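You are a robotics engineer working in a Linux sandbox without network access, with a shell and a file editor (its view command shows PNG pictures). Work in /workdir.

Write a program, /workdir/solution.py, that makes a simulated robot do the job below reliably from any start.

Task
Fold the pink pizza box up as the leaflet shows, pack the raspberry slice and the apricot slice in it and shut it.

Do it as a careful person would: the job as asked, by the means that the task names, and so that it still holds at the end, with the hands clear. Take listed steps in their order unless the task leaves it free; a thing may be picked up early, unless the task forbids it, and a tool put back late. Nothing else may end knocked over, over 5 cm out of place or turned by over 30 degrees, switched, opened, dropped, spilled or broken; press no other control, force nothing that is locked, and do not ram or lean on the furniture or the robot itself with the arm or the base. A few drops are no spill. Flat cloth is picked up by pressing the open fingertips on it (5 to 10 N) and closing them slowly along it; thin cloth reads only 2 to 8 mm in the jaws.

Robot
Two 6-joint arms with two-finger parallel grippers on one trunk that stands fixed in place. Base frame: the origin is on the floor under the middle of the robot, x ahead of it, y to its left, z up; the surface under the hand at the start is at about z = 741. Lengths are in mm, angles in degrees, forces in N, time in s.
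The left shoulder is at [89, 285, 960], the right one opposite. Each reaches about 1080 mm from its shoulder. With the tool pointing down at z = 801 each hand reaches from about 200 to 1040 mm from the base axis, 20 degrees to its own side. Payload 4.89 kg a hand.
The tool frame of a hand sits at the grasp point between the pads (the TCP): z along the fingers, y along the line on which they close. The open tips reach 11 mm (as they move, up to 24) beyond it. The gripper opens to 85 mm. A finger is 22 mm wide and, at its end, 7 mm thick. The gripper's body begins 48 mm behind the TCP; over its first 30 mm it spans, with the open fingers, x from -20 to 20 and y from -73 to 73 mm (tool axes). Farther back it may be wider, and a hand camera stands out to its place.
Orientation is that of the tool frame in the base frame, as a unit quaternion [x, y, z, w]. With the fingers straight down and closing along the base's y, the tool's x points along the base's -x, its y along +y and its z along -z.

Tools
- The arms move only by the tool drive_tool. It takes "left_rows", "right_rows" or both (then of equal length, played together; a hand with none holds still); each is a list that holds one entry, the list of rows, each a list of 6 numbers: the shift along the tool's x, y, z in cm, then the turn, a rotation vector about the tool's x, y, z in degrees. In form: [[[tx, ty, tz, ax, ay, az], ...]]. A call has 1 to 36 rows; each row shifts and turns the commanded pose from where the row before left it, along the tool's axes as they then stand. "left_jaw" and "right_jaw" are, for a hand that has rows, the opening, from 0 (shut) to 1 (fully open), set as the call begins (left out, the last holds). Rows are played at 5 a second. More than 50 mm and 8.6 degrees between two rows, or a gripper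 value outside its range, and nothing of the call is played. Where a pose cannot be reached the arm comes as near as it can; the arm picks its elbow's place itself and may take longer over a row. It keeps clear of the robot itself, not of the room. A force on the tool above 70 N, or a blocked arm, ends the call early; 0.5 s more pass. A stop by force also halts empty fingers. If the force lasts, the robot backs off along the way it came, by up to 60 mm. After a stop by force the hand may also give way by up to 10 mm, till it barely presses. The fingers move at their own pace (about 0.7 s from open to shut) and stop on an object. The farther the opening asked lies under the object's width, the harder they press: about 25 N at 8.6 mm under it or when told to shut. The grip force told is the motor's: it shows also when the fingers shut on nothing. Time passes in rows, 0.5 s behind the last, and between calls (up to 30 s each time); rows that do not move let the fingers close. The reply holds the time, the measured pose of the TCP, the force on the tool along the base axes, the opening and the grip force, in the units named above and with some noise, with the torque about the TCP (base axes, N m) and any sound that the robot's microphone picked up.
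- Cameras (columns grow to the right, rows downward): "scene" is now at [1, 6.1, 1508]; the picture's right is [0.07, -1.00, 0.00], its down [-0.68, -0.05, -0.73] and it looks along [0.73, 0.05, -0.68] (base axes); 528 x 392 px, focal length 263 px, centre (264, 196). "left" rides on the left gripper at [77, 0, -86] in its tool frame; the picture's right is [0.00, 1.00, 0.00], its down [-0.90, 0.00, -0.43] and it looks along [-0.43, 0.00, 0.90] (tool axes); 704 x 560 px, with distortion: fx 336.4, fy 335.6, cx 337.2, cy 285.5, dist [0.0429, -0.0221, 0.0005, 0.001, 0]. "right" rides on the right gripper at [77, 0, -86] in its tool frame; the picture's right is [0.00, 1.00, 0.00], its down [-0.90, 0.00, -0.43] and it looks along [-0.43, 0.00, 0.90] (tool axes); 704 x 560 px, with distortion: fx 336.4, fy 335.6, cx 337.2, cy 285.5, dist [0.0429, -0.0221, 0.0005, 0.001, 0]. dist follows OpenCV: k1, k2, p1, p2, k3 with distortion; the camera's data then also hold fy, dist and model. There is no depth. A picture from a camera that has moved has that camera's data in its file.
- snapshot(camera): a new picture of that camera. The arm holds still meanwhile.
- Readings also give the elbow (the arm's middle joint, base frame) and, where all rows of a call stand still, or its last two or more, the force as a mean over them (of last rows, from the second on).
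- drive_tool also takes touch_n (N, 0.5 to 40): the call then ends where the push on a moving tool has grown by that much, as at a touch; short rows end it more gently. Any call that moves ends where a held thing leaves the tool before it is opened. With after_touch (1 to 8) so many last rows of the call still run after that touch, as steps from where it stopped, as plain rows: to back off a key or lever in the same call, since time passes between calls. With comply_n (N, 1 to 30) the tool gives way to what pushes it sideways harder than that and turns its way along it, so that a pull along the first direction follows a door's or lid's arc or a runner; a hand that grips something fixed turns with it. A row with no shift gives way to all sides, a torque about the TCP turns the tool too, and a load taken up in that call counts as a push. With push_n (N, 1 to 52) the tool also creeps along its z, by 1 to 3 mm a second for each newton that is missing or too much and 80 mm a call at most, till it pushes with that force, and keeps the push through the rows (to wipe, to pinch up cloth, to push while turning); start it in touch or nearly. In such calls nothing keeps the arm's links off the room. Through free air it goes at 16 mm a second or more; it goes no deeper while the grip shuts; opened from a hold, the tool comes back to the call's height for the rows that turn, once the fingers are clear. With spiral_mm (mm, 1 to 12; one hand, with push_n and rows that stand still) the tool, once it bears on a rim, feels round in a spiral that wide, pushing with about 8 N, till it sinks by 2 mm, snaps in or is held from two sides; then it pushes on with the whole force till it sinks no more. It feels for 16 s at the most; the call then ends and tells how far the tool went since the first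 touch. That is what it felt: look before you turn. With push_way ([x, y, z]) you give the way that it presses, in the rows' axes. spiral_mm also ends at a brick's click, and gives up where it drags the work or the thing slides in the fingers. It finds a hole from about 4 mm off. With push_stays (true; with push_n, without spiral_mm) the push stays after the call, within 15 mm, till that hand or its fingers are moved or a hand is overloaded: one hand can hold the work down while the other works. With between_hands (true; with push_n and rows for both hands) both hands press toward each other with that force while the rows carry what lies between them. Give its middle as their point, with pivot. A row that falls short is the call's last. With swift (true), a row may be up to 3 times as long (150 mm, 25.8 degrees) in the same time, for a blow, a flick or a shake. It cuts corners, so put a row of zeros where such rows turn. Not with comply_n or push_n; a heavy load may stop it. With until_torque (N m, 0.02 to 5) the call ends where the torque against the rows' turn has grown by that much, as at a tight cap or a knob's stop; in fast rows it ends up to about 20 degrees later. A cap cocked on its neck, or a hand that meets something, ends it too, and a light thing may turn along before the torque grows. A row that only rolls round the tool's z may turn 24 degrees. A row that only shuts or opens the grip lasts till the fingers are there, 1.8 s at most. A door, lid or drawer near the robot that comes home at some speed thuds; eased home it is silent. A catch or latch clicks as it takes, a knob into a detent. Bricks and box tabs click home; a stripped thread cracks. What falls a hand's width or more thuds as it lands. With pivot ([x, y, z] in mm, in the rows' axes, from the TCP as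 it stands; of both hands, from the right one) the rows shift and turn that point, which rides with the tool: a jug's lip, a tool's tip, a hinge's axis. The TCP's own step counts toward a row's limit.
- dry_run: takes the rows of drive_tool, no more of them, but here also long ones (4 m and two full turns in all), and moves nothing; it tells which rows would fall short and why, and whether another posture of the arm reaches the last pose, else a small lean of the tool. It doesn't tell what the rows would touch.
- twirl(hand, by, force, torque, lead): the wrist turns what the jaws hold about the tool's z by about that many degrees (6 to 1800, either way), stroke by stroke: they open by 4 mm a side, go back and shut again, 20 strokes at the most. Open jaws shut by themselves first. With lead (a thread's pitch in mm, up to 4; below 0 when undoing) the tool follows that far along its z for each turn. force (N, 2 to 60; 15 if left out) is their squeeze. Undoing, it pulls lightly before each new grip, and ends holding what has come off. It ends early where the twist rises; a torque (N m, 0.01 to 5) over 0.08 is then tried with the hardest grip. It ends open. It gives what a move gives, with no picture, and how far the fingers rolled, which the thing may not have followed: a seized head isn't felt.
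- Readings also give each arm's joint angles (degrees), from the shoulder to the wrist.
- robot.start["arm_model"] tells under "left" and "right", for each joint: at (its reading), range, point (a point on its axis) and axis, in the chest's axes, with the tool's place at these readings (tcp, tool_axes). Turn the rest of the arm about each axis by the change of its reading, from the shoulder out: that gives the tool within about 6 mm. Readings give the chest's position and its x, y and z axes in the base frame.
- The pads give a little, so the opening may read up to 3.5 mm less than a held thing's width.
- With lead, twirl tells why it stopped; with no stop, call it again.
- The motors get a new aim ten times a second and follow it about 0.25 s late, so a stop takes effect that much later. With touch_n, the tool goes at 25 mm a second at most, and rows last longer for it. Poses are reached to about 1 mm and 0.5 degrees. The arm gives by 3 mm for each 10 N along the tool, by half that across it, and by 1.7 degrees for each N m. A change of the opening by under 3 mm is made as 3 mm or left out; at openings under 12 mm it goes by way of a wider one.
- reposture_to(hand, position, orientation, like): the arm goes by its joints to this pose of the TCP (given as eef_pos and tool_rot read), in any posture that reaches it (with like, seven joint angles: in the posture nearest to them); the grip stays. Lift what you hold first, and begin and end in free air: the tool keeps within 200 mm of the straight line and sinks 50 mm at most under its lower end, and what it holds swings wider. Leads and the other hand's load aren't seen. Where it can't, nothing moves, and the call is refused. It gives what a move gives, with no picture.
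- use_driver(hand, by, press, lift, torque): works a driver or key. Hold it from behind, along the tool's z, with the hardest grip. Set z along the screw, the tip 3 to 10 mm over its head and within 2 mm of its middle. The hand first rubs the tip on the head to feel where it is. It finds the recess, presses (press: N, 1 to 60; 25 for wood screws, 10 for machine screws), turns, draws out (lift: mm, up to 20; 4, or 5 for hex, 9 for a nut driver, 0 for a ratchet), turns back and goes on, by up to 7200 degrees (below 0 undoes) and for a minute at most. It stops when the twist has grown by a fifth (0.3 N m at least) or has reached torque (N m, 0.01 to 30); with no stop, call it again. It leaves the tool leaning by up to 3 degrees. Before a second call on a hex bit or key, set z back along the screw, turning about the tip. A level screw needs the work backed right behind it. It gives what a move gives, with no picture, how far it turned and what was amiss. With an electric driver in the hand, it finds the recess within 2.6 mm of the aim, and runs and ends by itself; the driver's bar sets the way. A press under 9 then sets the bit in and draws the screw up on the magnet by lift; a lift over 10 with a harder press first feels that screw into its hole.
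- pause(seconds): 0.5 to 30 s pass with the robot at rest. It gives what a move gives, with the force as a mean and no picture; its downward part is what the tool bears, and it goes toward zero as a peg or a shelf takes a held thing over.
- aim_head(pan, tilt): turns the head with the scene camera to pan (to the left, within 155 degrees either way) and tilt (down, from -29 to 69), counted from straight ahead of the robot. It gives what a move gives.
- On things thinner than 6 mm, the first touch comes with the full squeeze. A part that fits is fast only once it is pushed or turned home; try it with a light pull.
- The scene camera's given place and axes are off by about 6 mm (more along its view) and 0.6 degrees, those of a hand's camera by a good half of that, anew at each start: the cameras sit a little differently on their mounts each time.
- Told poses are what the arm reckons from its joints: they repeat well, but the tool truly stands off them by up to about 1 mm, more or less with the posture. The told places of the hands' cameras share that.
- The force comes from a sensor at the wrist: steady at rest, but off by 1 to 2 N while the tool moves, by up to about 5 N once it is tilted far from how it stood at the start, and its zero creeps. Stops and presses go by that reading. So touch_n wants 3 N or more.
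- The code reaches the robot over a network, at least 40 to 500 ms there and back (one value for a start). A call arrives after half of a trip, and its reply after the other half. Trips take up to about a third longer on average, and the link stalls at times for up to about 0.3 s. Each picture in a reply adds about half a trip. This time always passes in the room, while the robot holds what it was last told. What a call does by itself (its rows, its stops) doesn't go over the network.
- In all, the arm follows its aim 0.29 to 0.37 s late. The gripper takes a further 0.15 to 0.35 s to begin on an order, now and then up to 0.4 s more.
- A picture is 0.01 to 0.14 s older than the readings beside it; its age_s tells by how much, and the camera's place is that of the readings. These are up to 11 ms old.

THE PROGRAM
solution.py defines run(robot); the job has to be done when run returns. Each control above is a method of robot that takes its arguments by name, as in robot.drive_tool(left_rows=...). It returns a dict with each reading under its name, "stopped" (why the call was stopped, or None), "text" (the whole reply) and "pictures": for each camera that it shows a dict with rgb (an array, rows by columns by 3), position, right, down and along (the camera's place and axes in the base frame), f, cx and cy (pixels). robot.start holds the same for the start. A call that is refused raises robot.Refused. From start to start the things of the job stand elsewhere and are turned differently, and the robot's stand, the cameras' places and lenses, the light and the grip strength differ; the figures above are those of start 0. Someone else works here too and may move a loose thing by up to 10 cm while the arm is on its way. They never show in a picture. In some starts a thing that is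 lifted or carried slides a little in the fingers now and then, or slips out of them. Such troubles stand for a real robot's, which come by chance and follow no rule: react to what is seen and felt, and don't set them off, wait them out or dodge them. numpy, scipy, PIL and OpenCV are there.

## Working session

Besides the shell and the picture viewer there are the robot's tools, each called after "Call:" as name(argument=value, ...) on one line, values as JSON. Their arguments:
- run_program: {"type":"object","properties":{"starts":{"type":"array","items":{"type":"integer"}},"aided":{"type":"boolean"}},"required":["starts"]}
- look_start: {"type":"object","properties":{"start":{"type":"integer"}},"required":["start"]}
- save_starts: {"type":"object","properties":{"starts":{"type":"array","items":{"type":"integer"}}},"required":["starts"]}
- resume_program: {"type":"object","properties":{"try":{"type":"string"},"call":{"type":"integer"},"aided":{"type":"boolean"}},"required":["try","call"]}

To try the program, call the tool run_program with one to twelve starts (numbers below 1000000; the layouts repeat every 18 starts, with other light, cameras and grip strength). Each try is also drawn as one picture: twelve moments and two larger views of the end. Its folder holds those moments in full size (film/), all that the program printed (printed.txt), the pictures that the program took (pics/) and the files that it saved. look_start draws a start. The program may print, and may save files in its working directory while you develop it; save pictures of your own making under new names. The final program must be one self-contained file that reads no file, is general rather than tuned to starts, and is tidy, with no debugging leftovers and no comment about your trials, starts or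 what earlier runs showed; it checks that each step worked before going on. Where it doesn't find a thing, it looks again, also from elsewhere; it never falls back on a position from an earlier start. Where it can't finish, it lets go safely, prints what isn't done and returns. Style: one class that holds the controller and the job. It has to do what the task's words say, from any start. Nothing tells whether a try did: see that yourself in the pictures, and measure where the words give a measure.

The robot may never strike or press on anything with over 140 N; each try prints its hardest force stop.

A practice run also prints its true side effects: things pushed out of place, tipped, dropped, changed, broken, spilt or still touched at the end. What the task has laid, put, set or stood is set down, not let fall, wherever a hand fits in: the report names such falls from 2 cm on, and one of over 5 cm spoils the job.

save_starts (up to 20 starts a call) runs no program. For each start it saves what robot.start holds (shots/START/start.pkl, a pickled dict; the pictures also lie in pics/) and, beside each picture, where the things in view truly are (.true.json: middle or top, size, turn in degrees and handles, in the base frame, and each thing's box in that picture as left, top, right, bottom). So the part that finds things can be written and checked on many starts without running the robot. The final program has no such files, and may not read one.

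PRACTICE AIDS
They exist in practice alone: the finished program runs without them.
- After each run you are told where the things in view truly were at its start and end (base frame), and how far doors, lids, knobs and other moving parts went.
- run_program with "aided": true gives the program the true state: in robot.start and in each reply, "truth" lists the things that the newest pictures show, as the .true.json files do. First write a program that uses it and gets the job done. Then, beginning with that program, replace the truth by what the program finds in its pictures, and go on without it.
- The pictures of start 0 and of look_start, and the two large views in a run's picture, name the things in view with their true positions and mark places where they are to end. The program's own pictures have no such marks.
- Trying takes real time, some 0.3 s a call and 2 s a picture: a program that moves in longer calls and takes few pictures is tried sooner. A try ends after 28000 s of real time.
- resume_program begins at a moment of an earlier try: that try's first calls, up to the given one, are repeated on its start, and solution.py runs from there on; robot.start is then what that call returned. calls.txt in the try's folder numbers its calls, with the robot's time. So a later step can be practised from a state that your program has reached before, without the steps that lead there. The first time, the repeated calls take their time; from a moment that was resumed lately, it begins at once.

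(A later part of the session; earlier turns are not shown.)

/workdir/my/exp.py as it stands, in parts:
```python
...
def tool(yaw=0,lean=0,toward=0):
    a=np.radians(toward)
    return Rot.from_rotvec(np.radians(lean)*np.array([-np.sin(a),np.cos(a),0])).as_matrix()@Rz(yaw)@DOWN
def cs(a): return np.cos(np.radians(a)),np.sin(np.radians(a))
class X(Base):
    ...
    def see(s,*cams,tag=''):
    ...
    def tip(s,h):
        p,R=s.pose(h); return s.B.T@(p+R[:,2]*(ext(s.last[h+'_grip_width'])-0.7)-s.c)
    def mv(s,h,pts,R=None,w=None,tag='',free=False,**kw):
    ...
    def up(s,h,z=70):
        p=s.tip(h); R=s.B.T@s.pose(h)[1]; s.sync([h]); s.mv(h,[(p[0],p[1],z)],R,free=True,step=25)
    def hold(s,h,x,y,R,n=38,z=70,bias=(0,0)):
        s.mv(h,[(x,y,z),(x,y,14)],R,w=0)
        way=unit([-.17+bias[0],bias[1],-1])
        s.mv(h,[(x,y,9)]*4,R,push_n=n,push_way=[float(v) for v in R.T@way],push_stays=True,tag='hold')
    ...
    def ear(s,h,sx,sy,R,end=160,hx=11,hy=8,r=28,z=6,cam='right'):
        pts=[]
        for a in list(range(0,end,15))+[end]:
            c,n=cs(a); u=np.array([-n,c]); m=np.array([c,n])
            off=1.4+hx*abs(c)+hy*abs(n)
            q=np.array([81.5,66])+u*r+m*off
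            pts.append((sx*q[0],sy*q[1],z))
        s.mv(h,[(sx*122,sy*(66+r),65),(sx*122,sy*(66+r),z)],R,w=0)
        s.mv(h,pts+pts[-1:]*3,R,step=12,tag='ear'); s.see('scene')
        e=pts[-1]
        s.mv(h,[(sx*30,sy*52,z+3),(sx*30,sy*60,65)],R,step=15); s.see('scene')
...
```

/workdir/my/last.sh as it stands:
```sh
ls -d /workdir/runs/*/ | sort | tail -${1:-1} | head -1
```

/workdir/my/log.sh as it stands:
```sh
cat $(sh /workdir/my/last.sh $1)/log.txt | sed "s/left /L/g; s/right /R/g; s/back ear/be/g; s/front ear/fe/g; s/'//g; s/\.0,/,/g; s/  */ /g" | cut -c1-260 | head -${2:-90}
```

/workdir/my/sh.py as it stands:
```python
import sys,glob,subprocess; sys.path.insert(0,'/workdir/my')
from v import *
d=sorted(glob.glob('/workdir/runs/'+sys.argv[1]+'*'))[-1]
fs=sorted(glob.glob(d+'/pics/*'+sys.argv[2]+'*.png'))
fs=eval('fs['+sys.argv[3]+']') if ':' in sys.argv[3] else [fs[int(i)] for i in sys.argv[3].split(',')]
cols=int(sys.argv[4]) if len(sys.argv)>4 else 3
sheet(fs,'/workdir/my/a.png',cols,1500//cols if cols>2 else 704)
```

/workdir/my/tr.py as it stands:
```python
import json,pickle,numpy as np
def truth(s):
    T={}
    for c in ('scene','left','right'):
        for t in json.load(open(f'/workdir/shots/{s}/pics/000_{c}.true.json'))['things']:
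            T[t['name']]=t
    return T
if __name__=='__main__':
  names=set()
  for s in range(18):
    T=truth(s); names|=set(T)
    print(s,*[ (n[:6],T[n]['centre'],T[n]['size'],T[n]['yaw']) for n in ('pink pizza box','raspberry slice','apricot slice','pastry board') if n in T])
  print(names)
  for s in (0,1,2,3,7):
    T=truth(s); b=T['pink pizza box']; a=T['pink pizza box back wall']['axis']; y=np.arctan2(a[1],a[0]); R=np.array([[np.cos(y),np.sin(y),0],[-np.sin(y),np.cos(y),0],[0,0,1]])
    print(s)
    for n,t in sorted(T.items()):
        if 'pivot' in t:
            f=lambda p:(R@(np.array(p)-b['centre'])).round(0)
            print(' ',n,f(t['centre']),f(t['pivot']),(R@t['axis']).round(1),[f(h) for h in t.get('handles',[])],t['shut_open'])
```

```bash
cd /workdir && ls runs/012_start1 runs/012_start1/pics | head -70; python3 my/sh.py 012 right 0,1,2,5,9,10 3; python3 my/tr.py | tail -16
```

```text
runs/012_start1:
calls.txt
film
film.png
log.txt
pics
printed.txt
solution.py

runs/012_start1/pics:
000_left.json
000_left.png
000_right.json
000_right.png
000_scene.json
000_scene.png
001_scene.json
001_scene.png
007_scene.json
007_scene.png
012_scene.json
012_scene.png
044_scene.json
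044_scene.png
046_scene.json
046_scene.png
081_scene.json
081_scene.png
083_scene.json
083_scene.png
086_scene.json
086_scene.png
088_scene.json
088_scene.png
091_scene.json
091_scene.png
093_scene.json
093_scene.png
103_scene.json
103_scene.png
105_scene.json
105_scene.png
108_scene.json
108_scene.png
110_scene.json
110_scene.png
124_right.json
124_right.png
127_right.json
127_right.png
129_right.json
129_right.png
132_right.json
132_right.png
134_right.json
134_right.png
136_right.json
136_right.png
138_right.json
138_right.png
141_right.json
141_right.png
143_right.json
143_right.png
145_right.json
145_right.png
147_right.json
147_right.png
  pink pizza box left lid wing [-91. 175.   0.] [-76. 173.   0.] [0. 1. 0.] [array([-99., 184.,   0.])] [90.0, 0.0]
  pink pizza box left side [-101.    1.    0.] [-81.   1.   0.] [0. 1. 0.] [] [90.0, 0.0]
  pink pizza box lid [  1. 172.   0.] [  1. 108.   0.] [1. 0. 0.] [] [90.0, 0.0]
  pink pizza box lid flap [  2. 251.   0.] [  2. 236.   0.] [1. 0. 0.] [array([  2., 259.,   0.])] [90.0, 0.0]
7
  pink pizza box back wall [ 0. 90.  0.] [-1. 69.  0.] [1. 0. 0.] [] [90.0, 0.0]
  pink pizza box front wall [ -0. -89.   0.] [ -0. -68.   0.] [-1. -0.  0.] [] [90.0, 0.0]
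  pink pizza box left back ear [-101.   88.    0.] [-102.   66.    0.] [1. 0. 0.] [array([-93., 104.,   0.])] [90.0, 0.0]
  pink pizza box left front ear [-101.  -90.    0.] [-102.  -66.    0.] [-1. -0.  0.] [array([ -93., -108.,    0.])] [90.0, 0.0]
  pink pizza box left lid wing [-92. 175.   0.] [-78. 172.   0.] [0. 1. 0.] [array([-100.,  184.,    0.])] [90.0, 0.0]
  pink pizza box left side [-102.    1.    0.] [-81.  -0.   0.] [0. 1. 0.] [] [90.0, 0.0]
  pink pizza box lid [ -0. 173.   0.] [ -0. 109.   0.] [1. 0. 0.] [] [90.0, 0.0]
  pink pizza box lid flap [  0. 252.   0.] [ -0. 236.   0.] [1. 0. 0.] [array([ -1., 260.,   0.])] [90.0, 0.0]
  pink pizza box right back ear [101.  89.   0.] [101.  67.   0.] [1. 0. 0.] [array([ 96., 104.,   0.])] [90.0, 0.0]
  pink pizza box right lid wing [ 91. 175.   0.] [ 76. 172.   0.] [-0. -1.  0.] [array([ 99., 183.,   0.])] [90.0, 0.0]
  pink pizza box wall top [  -1. -112.    0.] [  -0. -108.    0.] [-1. -0.  0.] [] [90.0, 0.0]
```

View /workdir/my/a.png

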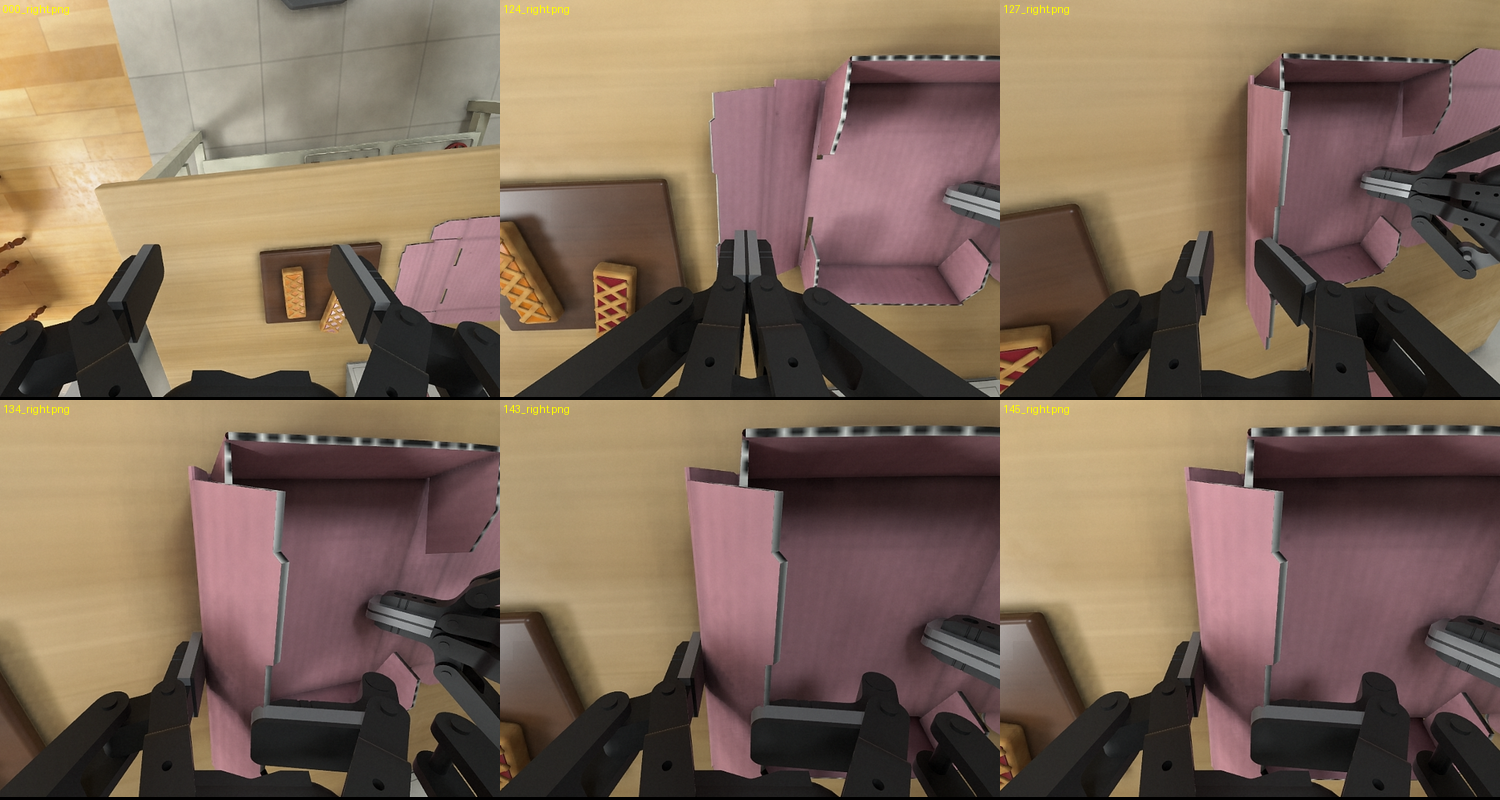

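```bash
cd /workdir && cat >> my/exp.py <<'EOF'
    def rollpt(s,f,x=0):
        c,n=cs(f); H=np.array([-69+6*cs(f/2)[1],41.4+6*cs(f/2)[0]]); r=np.interp(f,[0,85,110,150,180],[27,27,36,36,32])
        q=H+r*np.array([n,c])+np.array([-c,n])*(1.4+11*abs(c)); return (x,q[0],q[1])
    def roll(s,h='right'):
        R=tool(90); L=84.5
        pt=lambda u,z:(0,-69-u-11,z)
        s.mv(h,[pt(L+3,80),pt(L+3,20)]+[pt(L*cs(a)[0]+1.4,L*cs(a)[1]-11) for a in list(range(20,91,10))+[90]*2],R,w=0,step=15,tag='up'); s.see('right')
        for fs in ((15,30,45,60),(75,90),(105,120),(130,140),(150,160),(165,170),(175,180),(184,188)):
            way=[s.rollpt(f) for f in fs]
            s.mv(h,way+way[-1:]*3,R,step=6,tag=f'f{fs[-1]}'); s.see('left')
        s.mv(h,[(0,-40,12),(0,-35,70)],R,step=10,tag='off'); s.see('left'); s.see('right')
EOF
cat my/base.py my/exp.py > solution.py; cat >> solution.py <<'EOF'
def run(robot):
    s=X(robot); s.z=742.8; s.see()
    s.roll()
EOF
```

```text
(no output)
```

Call:
resume_program(try="012_start1", call=100, aided=true)

```text
start 1: the program ran to its end; ended at 260 s after 23 calls; force stops 0; side effects: bake box is still touched; picture: runs/013_start1/film.png
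truly, at the start (base frame, mm): pink pizza box middle [782.0, 185.0, 744.0], turned 5.0 degrees; raspberry slice middle [850.0, -71.0, 763.0], turned 172.0 degrees; pink pizza box inside top [782.0, 187.0, 746.0], turned 5.0 degrees; apricot slice middle [812.0, -152.0, 763.0], turned 9.0 degrees; pink pizza box left back ear middle [674.0, 264.0, 744.0], turned to 0.0 degrees (shut 90.0, open 0.0); pink pizza box left side middle [681.0, 177.0, 744.0], turned to 0.0 degrees (shut 90.0, open 0.0); pastry board middle [807.0, -107.0, 749.0], turned -84.0 degrees; pink pizza box left lid wing middle [676.0, 352.0, 744.0], turned to 0.0 degrees (shut 90.0, open 0.0); pink pizza box left front ear middle [689.0, 87.0, 744.0], turned to -0.0 degrees (shut 90.0, open 0.0); pink pizza box back wall middle [774.0, 274.0, 744.0], turned to -0.0 degrees (shut 90.0, open 0.0); pink pizza box lid middle [767.0, 357.0, 744.0], turned to 0.0 degrees (shut 90.0, open 0.0); pink pizza box front wall middle [790.0, 97.0, 744.0], turned to -0.0 degrees (shut 90.0, open 0.0)
truly, at the end (base frame, mm): pink pizza box middle [710.0, 170.0, 744.0], turned 4.0 degrees; raspberry slice middle [850.0, -71.0, 763.0], turned 172.0 degrees; pink pizza box inside top [710.0, 172.0, 746.0], turned 4.0 degrees; apricot slice middle [812.0, -152.0, 763.0], turned 9.0 degrees; pink pizza box back wall middle [704.0, 259.0, 744.0], turned to 0.0 degrees (shut 90.0, open 0.0); pink pizza box right back ear middle [778.0, 241.0, 773.0], turned to 88.8 degrees (shut 90.0, open 0.0); pink pizza box left back ear middle [633.0, 231.0, 773.0], turned to 88.1 degrees (shut 90.0, open 0.0); pink pizza box wall top middle [716.0, 80.0, 773.0], turned to 157.6 degrees (shut 90.0, open 0.0); pink pizza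 box inner wall middle [715.0, 98.0, 760.0], turned to 9.1 degrees (shut 90.0, open 0.0); pink pizza box front wall middle [715.0, 89.0, 760.0], turned to 50.6 degrees (shut 90.0, open 0.0); pink pizza box right front ear middle [789.0, 126.0, 771.0], turned to 131.1 degrees (shut 90.0, open 0.0); pink pizza box left front ear middle [637.0, 115.0, 770.0], turned to 131.7 degrees (shut 90.0, open 0.0); pink pizza box right side middle [801.0, 176.0, 761.0], turned to 58.5 degrees (shut 90.0, open 0.0); pink pizza box left side middle [618.0, 164.0, 761.0], turned to 59.0 degrees (shut 90.0, open 0.0); pink pizza box lid middle [698.0, 342.0, 745.0], turned to -0.0 degrees (shut 90.0, open 0.0); pink pizza box right lid wing middle [789.0, 351.0, 745.0], turned to 0.0 degrees (shut 90.0, open 0.0)
truly, parts that move: pink pizza box left back ear turns from 90 (shut) to 0 (open) degrees: 0 at the start, -16.6 to 160.6 on the way, 88.1 at the end; pink pizza box left side turns from 90 (shut) to 0 (open) degrees: 0 at the start, 0 to 142.1 on the way, 59 at the end; pink pizza box left lid wing turns from 90 (shut) to 0 (open) degrees: 0 at the start, 0 to 0 on the way, 0 at the end; pink pizza box left front ear turns from 90 (shut) to 0 (open) degrees: -0 at the start, -16.6 to 170 on the way, 131.7 at the end; pink pizza box back wall turns from 90 (shut) to 0 (open) degrees: -0 at the start, -0 to -0 on the way, 0 at the end; pink pizza box lid turns from 90 (shut) to 0 (open) degrees: 0 at the start, 0 to 0 on the way, -0 at the end; pink pizza box front wall turns from 90 (shut) to 0 (open) degrees: -0 at the start, -0 to 112.2 on the way, 50.6 at the end; pink pizza box inner wall turns from 90 (shut) to 0 (open) degrees: 0 at the start, -1.2 to 12.7 on the way,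 9.1 at the end
```

```bash
cd /workdir && sh my/log.sh 1 40; python3 my/sh.py 013 left -9: 3
```

```text
 T [[710, 170, 744.0], 4, 0] {front wall: 28.8, inner wall: 0.6, Lbe: 88.1, Lfe: 87.2, Lside: 74.3, Rbe: 88.8, Rfe: 89.5, Rside: 72.1}
 T [[710, 170, 744.0], 4, 0] {front wall: 28.8, inner wall: 0.6, Lbe: 88.1, Lfe: 87.2, Lside: 74.3, Rbe: 88.8, Rfe: 89.5, Rside: 72.1}
up 231.3 Rtip [ 0. -82.2 73.2] err [ 0.1 -0.8 -0.3] F [-1.1 -1.1 1.1] w 0.0 17.2
 T [[710, 170, 744.0], 4, 0] {front wall: 84.2, inner wall: 5.4, Lbe: 88.1, Lfe: 87.6, Lside: 74.3, Rbe: 88.8, Rfe: 89.5, Rside: 72.1, wall top: 6.4}
f60 235.2 Rtip [ 0.4 -46.2 67.7] err [ 0.4 -0.1 1.6] F [-1.5 -1.8 3.6] w 0.0 17.2
 T [[710, 170, 744.0], 4, 0] {front wall: 104.3, inner wall: 12.2, Lbe: 88.1, Lfe: 143.9, Lside: 68.2, Rbe: 88.8, Rfe: 145, Rside: 68.5, wall top: 17.5}
f90 238.3 Rtip [ 0.3 -35.6 49.1] err [0.3 0.3 2. ] F [-1.5 0.7 5.1] w 0.0 17.2
 T [[710, 170, 744.0], 4, 0] {front wall: 105.2, inner wall: 12.7, Lbe: 88.1, Lfe: 142.9, Lside: 66.1, Rbe: 88.8, Rfe: 142.9, Rside: 66, wall top: 49.8}
f120 241.5 Rtip [ 0.5 -29.3 38. ] err [ 0.4 -0. 5.6] F [-2. -1.1 9.9] w 0.0 17.0
 T [[710, 170, 744.0], 4, 0] {front wall: 111, inner wall: 6.5, Lbe: 88.1, Lfe: 159.5, Lside: 61, Rbe: 88.8, Rfe: 159.5, Rside: 61, wall top: 71.9}
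f140 244.3 Rtip [ 0.7 -31.2 27.6] err [0.6 1.5 5.4] F [-1.5 4.8 10.4] w 0.0 16.9
 T [[710, 170, 744.0], 4, 0] {front wall: 112.2, inner wall: 5.4, Lbe: 88.1, Lfe: 170, Lside: 58.3, Rbe: 88.8, Rfe: 170, Rside: 58.3, wall top: 109.2}
f160 247.1 Rtip [ 0.9 -34.4 27.3] err [ 0.7 5.6 13.4] F [-3.3 11. 24.1] w 0.0 16.8
 T [[710, 170, 744.0], 4, 0] {front wall: 108.3, inner wall: -1.1, Lbe: 88.1, Lfe: 169.1, Lside: 58.3, Rbe: 88.8, Rfe: 169.1, Rside: 58.1, wall top: 120.2}
f170 249.8 Rtip [ 0.5 -43.6 14.5] err [0.5 1.5 3.3] F [-0.2 2.6 6.4] w 0.0 17.2
 T [[710, 170, 744.0], 4, 0] {front wall: 75.9, inner wall: 6.8, Lbe: 88.1, Lfe: 155.3, Lside: 58.8, Rbe: 88.8, Rfe: 155.1, Rside: 58.4, wall top: 147.5}
f180 252.6 Rtip [ 0.8 -49.8 12.7] err [0.7 0.8 3.3] F [-1.4 2.9 7.6] w 0.0 16.5
 T [[710, 170, 744.0], 4, 0] {front wall: 61.2, inner wall: 6.8, Lbe: 88.1, Lfe: 143.5, Lside: 58.9, Rbe: 88.8, Rfe: 143.1, Rside: 58.5, wall top: 155.6}
f188 255.3 Rtip [ 0.7 -53.9 11.8] err [0.6 1.4 4.2] F [-2.2 3.2 8.3] w 0.0 17.0
 T [[710, 170, 744.0], 4, 0] {front wall: 47.6, inner wall: 10.4, Lbe: 88.1, Lfe: 128.4, Lside: 59, Rbe: 88.8, Rfe: 127.7, Rside: 58.6, wall top: 157.5}
off 258.8 Rtip [ 0.1 -35.8 69.3] err [ 0.1 -0.7 -0.7] F [-0.5 -0.3 0.1] w 0.0 21.6
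 T [[710, 170, 744.0], 4, 0] {front wall: 50.1, inner wall: 9.3, Lbe: 88.1, Lfe: 131, Lside: 59, Rbe: 88.8, Rfe: 130.4, Rside: 58.5, wall top: 157.6}
 T [[710, 170, 744.0], 4, 0] {front wall: 50.4, inner wall: 9.2, Lbe: 88.1, Lfe: 131.4, Lside: 59, Rbe: 88.8, Rfe: 130.8, Rside: 58.5, wall top: 157.6}
```

View /workdir/my/a.png

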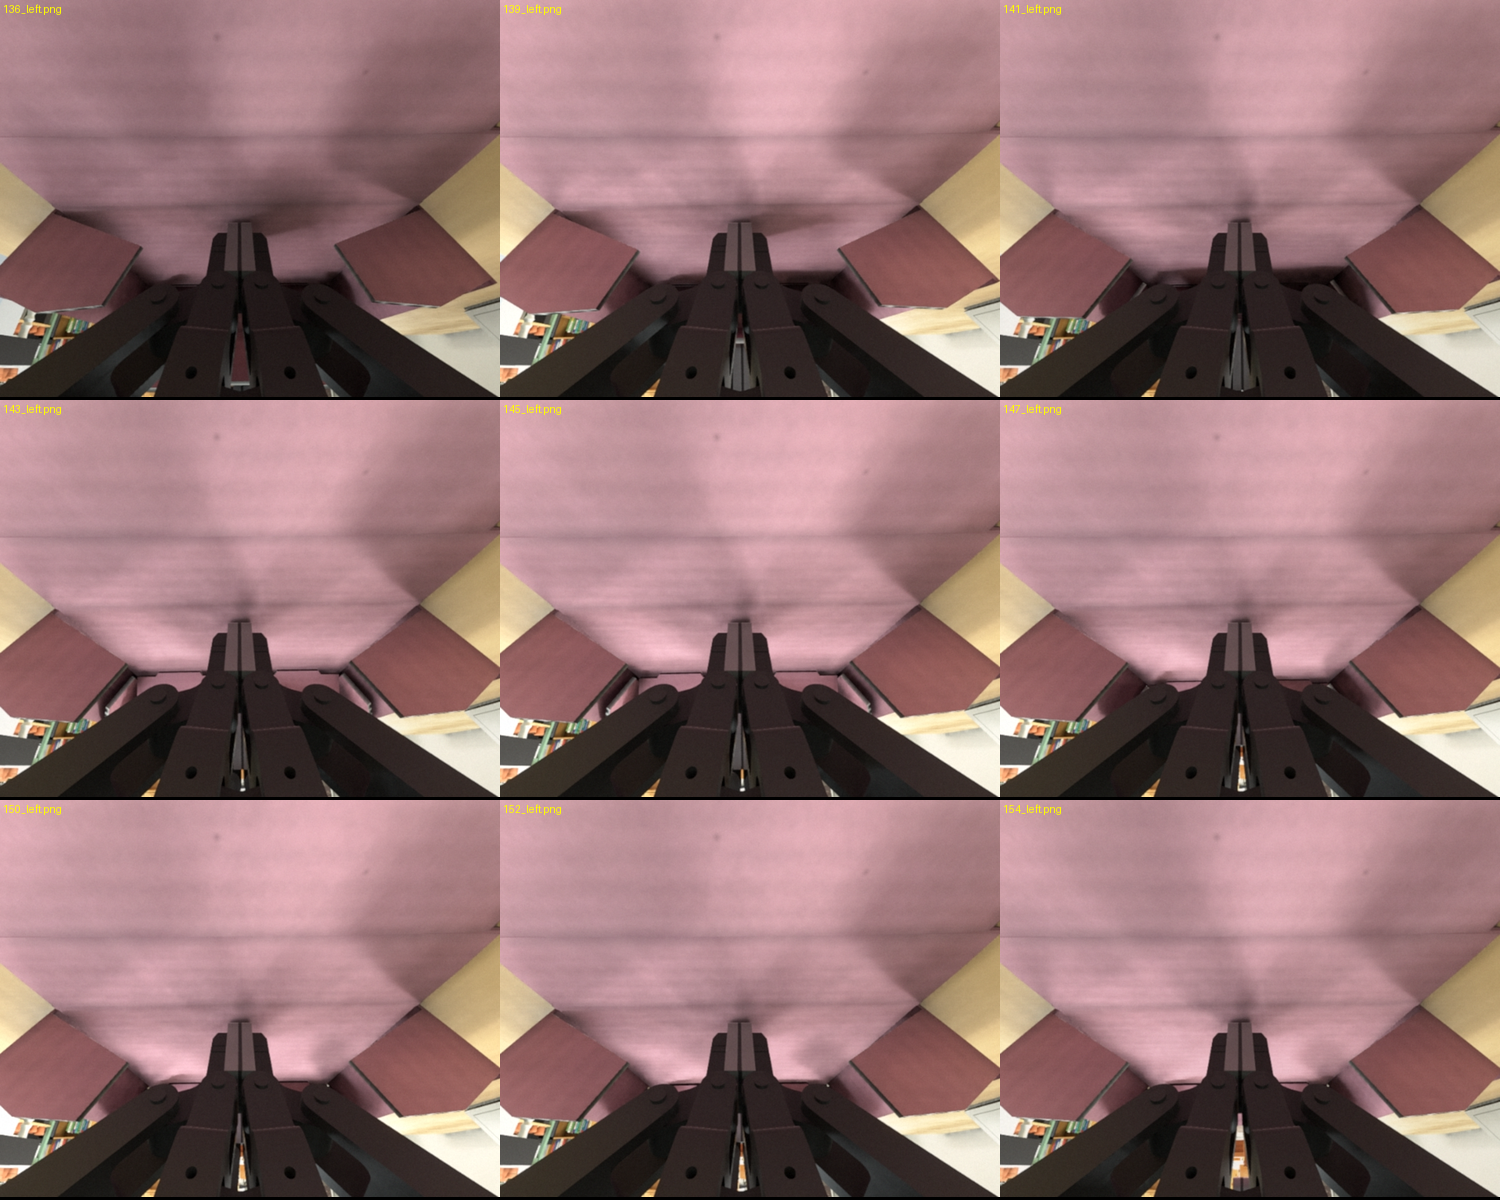

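```bash
cd /workdir && python3 my/sh.py 013 right -2: 2; ls runs/013_start1/film
```

```text
00_0s.png
01_18s.png
02_36s.png
03_55s.png
04_72s.png
05_92s.png
06_120s.png
07_146s.png
08_177s.png
09_211s.png
10_225s.png
11_260s.png
```

View /workdir/my/a.png

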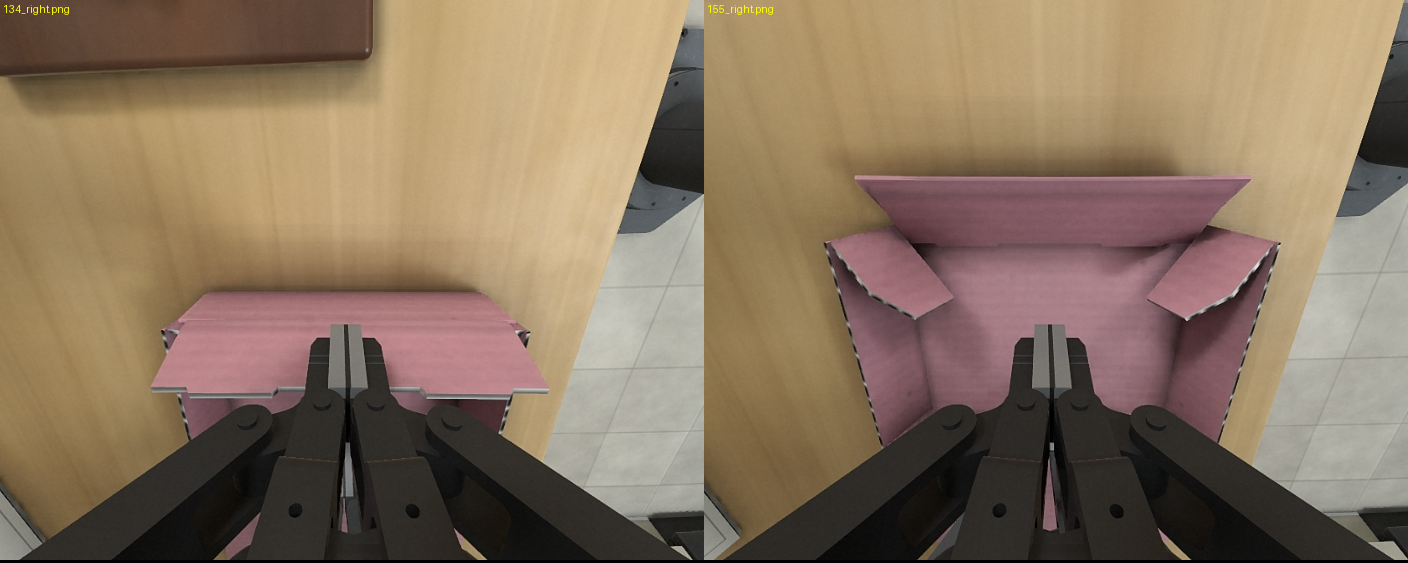

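```bash
cd /workdir
head -16 runs/012_start1/calls.txt
cat >> my/exp.py <<'EOF'
    def plift(s,h,H,n,L,yaw,d=2.5,more=3,to=55,w=78,lean=3.5):
        H=np.array(H,float); n=np.array(n,float); R=tool(yaw,lean,np.degrees(np.arctan2(n[1],n[0])))
        j=R[:,1]*np.sign(R[:2,1]@n)
        pt=lambda u,z:tuple(np.array([*(H+n*u),z])-j*w/2)
        for k in range(4):
            s.mv(h,[pt(L+6,55),pt(L+6,8),pt(L+6,3),pt(L+6,3),pt(L+6,3)],R,w=w); f0=np.array(s.last[h+'_force'])
            F=lambda:(s.B.T@(s.last[h+'_force']-f0)); N=lambda:F()[:2]@n
            s.mv(h,[pt(L+5,0),pt(L+2,0),pt(L,0)]+[pt(L-2,-.2)]*3,R); u=L-2
            while N()<2.5 and u>L-9:
                u-=1.5; s.mv(h,[pt(u,-.2)]*3,R)
            P=s.tip(h)+j*s.last[h+'_grip_width']/2
            e=(P[:2]-H)@n-L; print('edge',round(e,1),'F',F().round(1),'z',P[2].round(1),'w',s.last[h+'_grip_width'])
            da=np.degrees(3/L)
            A=[da,2*da,3*da]+list(np.arange(4*da,to,5))+[to]*3
            s.mv(h,[pt(e+L*cs(a)[0]-d-more*min(1,a/20),L*cs(a)[1]-.2-3*cs(a)[1]) for a in A],R,tag='lift'); ok=np.linalg.norm(F())>1.5 or L>60
            s.mv(h,[pt(L*cs(to)[0]+5,L*cs(to)[1]+8),pt(L+5,max(55,L*cs(to)[1]+10))],R,step=15)
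            if ok: return
        raise SystemExit
    def pfold(s,h,H,n,L,yaw,R,ends,r=None,half=11,cam='right',**kw):
        s.plift(h,H,n,L,yaw,**kw); H=np.array(H,float); n=np.array(n,float)
        pt=lambda u,z:(*(H+n*(u+half)),z)
        r=r or L-11
        s.mv(h,[pt(L+8,55)]*2,R,w=0)
        s.mv(h,[pt(L+8,L*.5),pt(L+5,8),pt(L+4,2)]+[pt(L*cs(a)[0]+1,max(2,L*cs(a)[1]-11)) for a in list(range(20,91,10))+[90]*2],R,step=15,tag='up')
        for end in ends:
            arc=[pt(r*cs(a)[0]+1.4*cs(a)[1],1.4+r*cs(a)[1]-1.4*cs(a)[0]) for a in list(range(100,end,10))+[end]]
            s.mv(h,arc+arc[-1:]*3,R,tag='over',step=10); s.see('scene')
            s.mv(h,arc[::-2]+[pt(15,r)],R); s.see('scene')
        s.mv(h,[pt(15,70)],R)
EOF
cat my/base.py my/exp.py > solution.py; cat >> solution.py <<'EOF'
def run(robot):
    s=X(robot)
    HR=tool(90,30,-90); HL=tool(-90,30,90); D=tool(); J=tool(-90)
    s.hold('right',0,-25,HR)
    s.pfold('left',(-81.5,15),(-1,0),39.5,-90,J,(170,180,190),half=7)
    s.pfold('left',(81.5,15),(1,0),39.5,-90,J,(186,),half=7)
    E=tool(0,15,90)
    s.ear('left',1,1,E,z=7.5,end=160); s.ear('left',-1,1,E,z=7.5,end=160)
    s.mv('left',[(0,80,70)],HL)
    s.up('right'); E=tool(0,20,-90); s.mv('right',[(0,-100,70)],E)
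    s.hold('left',0,45,HL)
    s.ear('right',1,-1,E,z=8,end=155); s.ear('right',-1,-1,E,z=8,end=155)
    s.plift('right',(0,-69),(0,-1),84.5,0,to=60); s.see('right')
    s.roll()
EOF
sed -i 's/s.mv(h,\[(sx\*122,sy\*(66+r),65),(sx\*122,sy\*(66+r),z)\],R,w=0)/s.mv(h,[(sx*135,sy*(66+r-8),65),(sx*135,sy*(66+r-8),z)],R,w=0)/' my/exp.py solution.py; grep -c "sx\*135" solution.py
```

```text
1 0.3 s snapshot
2 4.2 s drive_tool
3 7.3 s drive_tool
4 10.8 s drive_tool
5 12.3 s drive_tool
6 12.8 s snapshot
7 14.7 s drive_tool
8 18.2 s drive_tool
9 19.7 s drive_tool
10 20.1 s snapshot
11 21.8 s drive_tool
12 24.6 s drive_tool
13 26.4 s drive_tool
14 29.6 s drive_tool
15 32.0 s drive_tool
16 35.9 s drive_tool
1
```

Call:
resume_program(try="012_start1", call=11, aided=true)

```text
start 1: the program ran to its end; ended at 221 s after 93 calls; force stops 1, the hardest at 83 N; side effects: bake box is still touched; picture: runs/014_start1/film.png
truly, at the start (base frame, mm): pink pizza box middle [782.0, 185.0, 744.0], turned 5.0 degrees; raspberry slice middle [850.0, -71.0, 763.0], turned 172.0 degrees; pink pizza box inside top [782.0, 187.0, 746.0], turned 5.0 degrees; apricot slice middle [812.0, -152.0, 763.0], turned 9.0 degrees; pink pizza box left back ear middle [674.0, 264.0, 744.0], turned to 0.0 degrees (shut 90.0, open 0.0); pink pizza box left side middle [681.0, 177.0, 744.0], turned to 0.0 degrees (shut 90.0, open 0.0); pastry board middle [807.0, -107.0, 749.0], turned -84.0 degrees; pink pizza box left lid wing middle [676.0, 352.0, 744.0], turned to 0.0 degrees (shut 90.0, open 0.0); pink pizza box left front ear middle [689.0, 87.0, 744.0], turned to -0.0 degrees (shut 90.0, open 0.0); pink pizza box back wall middle [774.0, 274.0, 744.0],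 turned to -0.0 degrees (shut 90.0, open 0.0); pink pizza box lid middle [767.0, 357.0, 744.0], turned to 0.0 degrees (shut 90.0, open 0.0); pink pizza box front wall middle [790.0, 97.0, 744.0], turned to -0.0 degrees (shut 90.0, open 0.0)
truly, at the end (base frame, mm): pink pizza box middle [713.0, 188.0, 744.0], turned 1.0 degrees; raspberry slice middle [850.0, -71.0, 763.0], turned 172.0 degrees; pink pizza box inside top [713.0, 189.0, 746.0], turned 1.0 degrees; apricot slice middle [812.0, -152.0, 763.0], turned 9.0 degrees; pink pizza box back wall middle [712.0, 276.0, 745.0], turned to 0.1 degrees (shut 90.0, open 0.0); pink pizza box inner wall middle [714.0, 111.0, 798.0], turned to 33.6 degrees (shut 90.0, open 0.0); pink pizza box left back ear middle [653.0, 254.0, 763.0], turned to 85.4 degrees (shut 90.0, open 0.0); pink pizza box right back ear middle [773.0, 256.0, 766.0], turned to 84.4 degrees (shut 90.0, open 0.0); pink pizza box wall top middle [715.0, 97.0, 781.0], turned to 41.6 degrees (shut 90.0, open 0.0); pink pizza box front wall middle [714.0, 108.0, 761.0], turned to 56.5 degrees (shut 90.0, open 0.0); pink pizza box left side middle [632.0, 186.0, 764.0], turned to 92.0 degrees (shut 90.0, open 0.0); pink pizza box right front ear middle [773.0, 120.0, 766.0], turned to 83.9 degrees (shut 90.0, open 0.0); pink pizza box left front ear middle [658.0, 120.0, 763.0], turned to 88.4 degrees (shut 90.0, open 0.0); pink pizza box right side middle [796.0, 189.0, 764.0], turned to 84.9 degrees (shut 90.0, open 0.0); pink pizza box lid middle [710.0, 360.0, 745.0], turned to -0.2 degrees (shut 90.0, open 0.0); pink pizza box left lid wing middle [619.0, 361.0, 745.0], turned to 0.0 degrees (shut 90.0, open 0.0)
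truly, parts that move: pink pizza box left back ear turns from 90 (shut) to 0 (open) degrees: 0 at the start, -78.9 to 156.7 on the way, 85.4 at the end; pink pizza box left side turns from 90 (shut) to 0 (open) degrees: 0 at the start, 0 to 161.1 on the way, 92 at the end; pink pizza box left lid wing turns from 90 (shut) to 0 (open) degrees: 0 at the start, 0 to 0 on the way, 0 at the end; pink pizza box left front ear turns from 90 (shut) to 0 (open) degrees: -0 at the start, -78.9 to 130.3 on the way, 88.4 at the end; pink pizza box back wall turns from 90 (shut) to 0 (open) degrees: -0 at the start, -0 to 1.3 on the way, 0.1 at the end; pink pizza box lid turns from 90 (shut) to 0 (open) degrees: 0 at the start, -0.4 to 0 on the way, -0.2 at the end; pink pizza box front wall turns from 90 (shut) to 0 (open) degrees: -0 at the start, -0 to 98.2 on the way, 56.5 at the end; pink pizza box inner wall turns from 90 (shut) to 0 (open) degrees: 0 at the start, 0 to 47.3 on the way, 33.6 at the end
```

```bash
cd /workdir && sh my/log.sh 1 80 | sed 's/\[\[\([0-9, ]*\), 744.0\]/[\1/'; python3 my/sh.py 014 right -2: 2
```

```text
 T [[709, 169, 745.0], 5, 0] {}
hold 27.2 Rtip [ -0.8 -25.7 7.7] err [-1. -0.9 -1.5] F [-0.8 -0.8 35.8] w 0.0 17.7
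edge -1.2 F [-4. 0. 1.2] z 0.7 w 79.2
lift 39.0 Ltip [-61.1 15.8 35.2] err [-2.4 0.7 2.1] F [-10.2 0.6 6.1] w 80.8 7.2
up 47.4 Ltip [-90.4 14.9 27.8] err [-0.9 -0.2 -0.7] F [-4.6 -0.9 -1.2] w 0.0 20.3
over 50.7 Ltip [-63. 14.8 14.9] err [-2.2 -0.3 7.2] F [-13.1 1.1 17.8] w 0.0 20.5
 T [710, 170, 4, 0] {Lbe: -45.2, Lfe: -45.3, Lside: 151.4}
 T [710, 170, 4, 0] {Lbe: -29.8, Lfe: -29.8, Lside: 82.5}
over 57.8 Ltip [-60.3 15.3 11.2] err [-0.3 0.2 8.4] F [-10.1 0.3 19.9] w 0.0 20.0
 T [710, 170, 4, 0] {Lbe: -77.5, Lfe: -77.6, Lside: 160.4}
 T [710, 170, 4, 0] {Lbe: -39.9, Lfe: -39.9, Lside: 91.0}
over 65.3 Ltip [-60. 15.7 10.9] err [ 0.1 0.5 13.1] F [-10.1 3.4 29.4] w 0.0 20.4
 T [710, 170, 4, 0] {Lbe: -78.9, Lfe: -78.9, Lside: 161.1}
 T [710, 170, 4, 0] {Lbe: -43.3, Lfe: -43.3, Lside: 94.5}
edge -1.1 F [ 5.2 0.4 -0.9] z 0.8 w 79.2
lift 81.4 Ltip [58.9 16.2 33.1] err [0.2 1.2 0.9] F [ 0.4 -0.7 0. ] w 78.5 0.0
edge -4.6 F [3.7 0.6 0.7] z 1.1 w 78.8
lift 96.9 Ltip [56.3 16.2 32. ] err [ 1.2 1.2 -0.3] F [ 3.8 -0.4 -2.2] w 78.8 1.5
up 104.6 Ltip [90. 16.3 29.6] err [0.5 1.3 1.1] F [ 3.6 -0.1 -1.4] w 0.0 21.3
over 108.3 Ltip [62.8 15.6 14.7] err [ 2.5 0.6 14.9] F [ 0.7 2.4 26. ] w 0.0 21.3
 T [710, 170, 4, 0] {Lbe: -43.3, Lfe: -43.3, Lside: 94.5, Rbe: -53.8, Rfe: -53.9, Rside: 154.1}
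 T [710, 170, 4, 0] {Lbe: -43.3, Lfe: -43.3, Lside: 94.5, Rbe: -34.7, Rfe: -34.7, Rside: 84.4}
ear 122.0 Ltip [58. 45.4 7.9] err [-0.4 0.7 0.4] F [-0.7 0. 0.3] w 0.0 21.0
 T [710, 170, 4, 0] {Lbe: -43.3, Lfe: -43.3, Lside: 94.5, Rbe: 155.6, Rfe: -34.7, Rside: 80.7}
 T [710, 170, 4, 0] {Lbe: -43.3, Lfe: -43.3, Lside: 94.5, Rbe: 84.7, Rfe: -34.7, Rside: 80.4}
ear 132.7 Ltip [-58.4 45.3 7.9] err [-0.1 0.6 0.4] F [1. 0.1 0.4] w 0.0 21.0
 T [710, 170, 4, 0] {Lbe: 156.7, Lfe: -43.3, Lside: 92, Rbe: 84.7, Rfe: -34.7, Rside: 80.4}
 T [710, 170, 4, 0] {Lbe: 85.5, Lfe: -43.3, Lside: 90.4, Rbe: 84.7, Rfe: -34.7, Rside: 80.4}
 141.4 Rtip [ -4.1 -25.7 48.9] err [ -2.9 1. -20.9] F [0.5 0.9 0.1] w 0.0 22.0
hold 149.6 Ltip [-0.6 45.4 8.2] err [-0.8 0.5 -0.9] F [-3.3 -1.7 37.3] w 0.0 16.8
ear 157.6 Rtip [ 56.6 -47.1 8.3] err [ 0.4 -0.3 0.3] F [ 0.3 -0.3 0.5] w 0.0 22.0
 T [709, 169, 4, 0] {Lbe: 85.5, Lside: 90.4, Rbe: 84.7, Rfe: 154, Rside: 80.1}
 T [709, 169, 4, 0] {Lbe: 85.5, Lfe: -43.3, Lside: 90.4, Rbe: 84.7, Rfe: 83.9, Rside: 79.8}
ear 168.4 Rtip [-57.1 -56.3 7.7] err [-0.6 -9.2 -0.2] F [ -8.2 -28. 5.5] w 0.0 21.5
 T [706, 181, 0, 0] {Lbe: 85.5, Lfe: 94.8, Lside: 92.5, Rbe: 84.6, Rfe: 83.8, Rside: 79.8}
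 T [712, 190, 1, 0] {back wall: 1.3, front wall: 1.2, Lbe: 85.4, Lfe: 53, Lside: 89, Rbe: 84.4, Rfe: 83.7, Rside: 79.8, wall top: 0.5}
edge -1.5 F [-0.8 -4.7 1.4] z 0.1 w 79.2
lift 183.3 Rtip [ 0.6 -66.3 73.6] err [ 0.6 -1. 0.6] F [ 1.2 -2.2 1.2] w 78.8 1.0
 T [712, 189, 1, 0] {back wall: 1.2, front wall: 24.4, Lbe: 85.4, Lfe: 54.4, Lside: 74.8, Rbe: 84.4, Rfe: 83.7, Rside: 79.8}
up 192.3 Rtip [ 0. -82.1 73.5] err [ 0.1 -0.7 -0. ] F [-0.3 -1.4 0.6] w 0.0 17.0
 T [712, 189, 1, 0] {back wall: 1.2, front wall: 84, inner wall: 6.2, Lbe: 85.4, Lfe: 87.1, Lside: 70.2, Rbe: 84.4, Rfe: 88.1, Rside: 79.8, wall top: 7.3}
f60 196.2 Rtip [ 0.9 -47.6 66.9] err [ 0.9 -1.6 0.8] F [-0.4 -3. 2.7] w 0.0 17.5
 T [712, 189, 1, 0] {back wall: 1.2, front wall: 96.9, inner wall: 12.4, Lbe: 85.4, Lfe: 110.7, Lside: 70.7, Rbe: 84.4, Rfe: 134.2, Rside: 77.6, wall top: 31.5}
f90 199.3 Rtip [ 1. -37.9 51.8] err [ 1. -1.9 4.7] F [-1. -7.1 9.5] w 0.0 16.9
 T [712, 189, 1, 0] {back wall: 1.2, front wall: 98.2, inner wall: 29.4, Lbe: 85.4, Lfe: 122.7, Lside: 73.4, Rbe: 84.4, Rfe: 134.3, Rside: 75.3, wall top: 42.1}
f120 202.5 Rtip [ 2.3 -32.1 46.2] err [ 2.1 -2.9 13.8] F [ -3.4 -12.8 25.2] w 0.0 17.1
 T [712, 189, 1, 0] {back wall: 1.2, front wall: 98, inner wall: 47.2, Lbe: 85.4, Lfe: 125.1, Lside: 75.1, Rbe: 84.4, Rfe: 129.7, Rside: 74.1, wall top: 34.6}
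f140 205.3 Rtip [ 2.3 -32.2 45.3] err [ 2. 0.6 23.1] F [-4.6 -4.9 39.4] w 0.0 17.4
 T [712, 189, 1, 0] {back wall: 1.2, front wall: 97.6, inner wall: 45.6, Lbe: 85.4, Lfe: 127.9, Lside: 76.3, Rbe: 84.4, Rfe: 131.6, Rside: 75.7, wall top: 38.2}
f160 208.0 Rtip [ 2.4 -32.4 44.6] err [ 1.9 7.6 30.7] F [-3.7 10.5 52.3] w 0.0 17.1
 T [712, 189, 1, 0] {back wall: 1.2, front wall: 96.8, inner wall: 44.6, Lbe: 85.4, Lfe: 129.6, Lside: 77.7, Rbe: 84.4, Rfe: 133, Rside: 77.3, wall top: 41.5}
f170 210.8 Rtip [ 2.2 -33.5 44.1] err [ 1.7 11.2 32.9] F [-2.6 20.4 54. ] w 0.0 16.1
 T [712, 188, 1, 0] {back wall: 1.2, front wall: 95.6, inner wall: 45.6, Lbe: 85.4, Lfe: 130.3, Lside: 79.4, Rbe: 84.4, Rfe: 133.8, Rside: 79.1, wall top: 43.7}
f180 213.5 Rtip [ 2.4 -38.7 45. ] err [ 1.8 11.4 35.6] F [-3.9 20.4 59.1] w 0.0 16.7
 T [712, 188, 1, 0] {back wall: 1.2, front wall: 86.7, inner wall: 45.6, Lbe: 85.4, Lfe: 120.4, Lside: 78.7, Rbe: 84.4, Rfe: 124.3, Rside: 78.3, wall top: 50.3}
STOP stopped in row 4 (Rhand): the force on the tool passed its limit at 83 N (the reading
f188 215.8 Rtip [ 3.6 -46.7 40.9] err [ 3.3 8.3 33.3] F [-1.3 0.4 4.6] w 0.0 16.1 stops so far: 1, the hardest at 83 N
 T [713, 188, 1, 0] {front wall: 73.4, inner wall: 35.1, Lbe: 85.4, Lfe: 89, Lside: 92.1, Rbe: 84.4, Rfe: 96.9, Rside: 89.1, wall top: 78.4}
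off 219.2 Rtip [ -0.2 -35.2 68.2] err [-0.3 -0.1 -1.8] F [-0.2 0.8 0.8] w 0.0 21.2 stops so far: 1, the hardest at 83 N
 T [713, 188, 1, 0] {front wall: 56.5, inner wall: 33.6, Lbe: 85.4, Lfe: 88.4, Lside: 92, Rbe: 84.4, Rfe: 83.9, Rside: 84.9, wall top: 41.6}
 T [713, 188, 1, 0] {front wall: 56.5, inner wall: 33.6, Lbe: 85.4, Lfe: 88.4, Lside: 92, Rbe: 84.4, Rfe: 83.9, Rside: 84.9, wall top: 41.6}
```

```bash
cd /workdir
cat >> my/exp.py <<'EOF'
    def ang(s,name):
        s.see('scene'); return s.T[name]['now']
    def lift2(s,h,H,n,L,R,d=2,more=1.5,to=42,half=11):
        H=np.array(H,float); n=np.array(n,float)
        pt=lambda u,z:(*(H+n*(u+half)),z)
        s.mv(h,[pt(L+6,50),pt(L+6,8),pt(L+6,3),pt(L+6,3),pt(L+6,3)],R,w=0); f0=np.array(s.last[h+'_force'])
        F=lambda:(s.B.T@(s.last[h+'_force']-f0)); N=lambda:F()[:2]@n
        s.mv(h,[pt(L+5,-.3),pt(L+2,-.3),pt(L,-.3)]+[pt(L-2,-.7)]*3,R); u=L-2
        while N()<2.5 and u>L-9:
            u-=1.5; s.mv(h,[pt(u,-.7)]*3,R)
        e=(s.tip(h)[:2]-H)@n-half-L; print('edge',round(e,1),'F',F().round(1),'z',s.tip(h)[2].round(1))
        da=np.degrees(3/L)
        A=[da,2*da,3*da]+list(np.arange(4*da,to,5))+[to]*3
        s.mv(h,[pt(e+L*cs(a)[0]+1.4*cs(a)[1]-d-more*min(1,a/15),L*cs(a)[1]-.7) for a in A],R,tag='lift')
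        s.mv(h,[pt(L+6,L*cs(to)[1])],R,step=6); s.see('scene')
        return pt
    def fold2(s,h,H,n,L,R,name,want,first=150,**kw):
        for k in range(3):
            pt=s.lift2(h,H,n,L,R,**kw)
            if s.T.get(name,{'now':20})['now']>6: break
        a0=15
        s.mv(h,[pt(L+5,8),pt(L+4,1)]+[pt(L*cs(a)[0]+1.4*cs(a)[1]-1,max(1,L*(cs(a)[1]-cs(a0)[1]))) for a in list(range(a0,91,10))+[90]*3],R,step=15,tag='up')
        top=lambda a:pt(L*cs(a)[0]-8,1.4+L*cs(a)[1]-1.4*cs(a)[0])
        z1=top(130)[2]; end=first
        for k in range(6):
            arc=[pt(2,z1-3),pt(-L*.3,z1-3)]+[top(a) for a in list(np.arange(135,end,6))+[end]]
            s.mv(h,arc+arc[-1:]*3,R,tag=f'over{end:.0f}',step=8); s.see('scene')
            s.mv(h,[top(140),pt(-L*.5,L+6),pt(15,L+6),pt(15,z1)],R,step=12); a=s.ang(name)
            if a>want-2: break
            end+=max(1.5,(want-a)*1.1)
        s.mv(h,[pt(15,70)],R)
EOF
cat my/base.py my/exp.py > solution.py; cat >> solution.py <<'EOF'
def run(robot):
    s=X(robot); s.z=742.8; s.see()
    HR=tool(90,30,-90); HL=tool(-90,30,90); D=tool(); J=tool(-90)
    s.hold('right',0,-35,HR)
    s.fold2('left',(-81.5,25),(-1,0),39.5,D,'left side',90,first=162)
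    s.fold2('left',(81.5,25),(1,0),39.5,D,'right side',90,first=162)
    E=tool(0,15,90)
    s.ear('left',1,1,E,z=7.5,end=160); s.ear('left',-1,1,E,z=7.5,end=160)
    s.mv('left',[(0,80,70)],HL)
    s.up('right'); E=tool(0,20,-90); s.mv('right',[(0,-100,70)],E)
    s.hold('left',0,45,HL)
    s.ear('right',1,-1,E,z=8,end=148); s.ear('right',-1,-1,E,z=8,end=148)
    s.lift2('right',(0,-69),(0,-1),84.5,tool(90),to=50); s.see('right')
EOF
```

```text
(no output)
```

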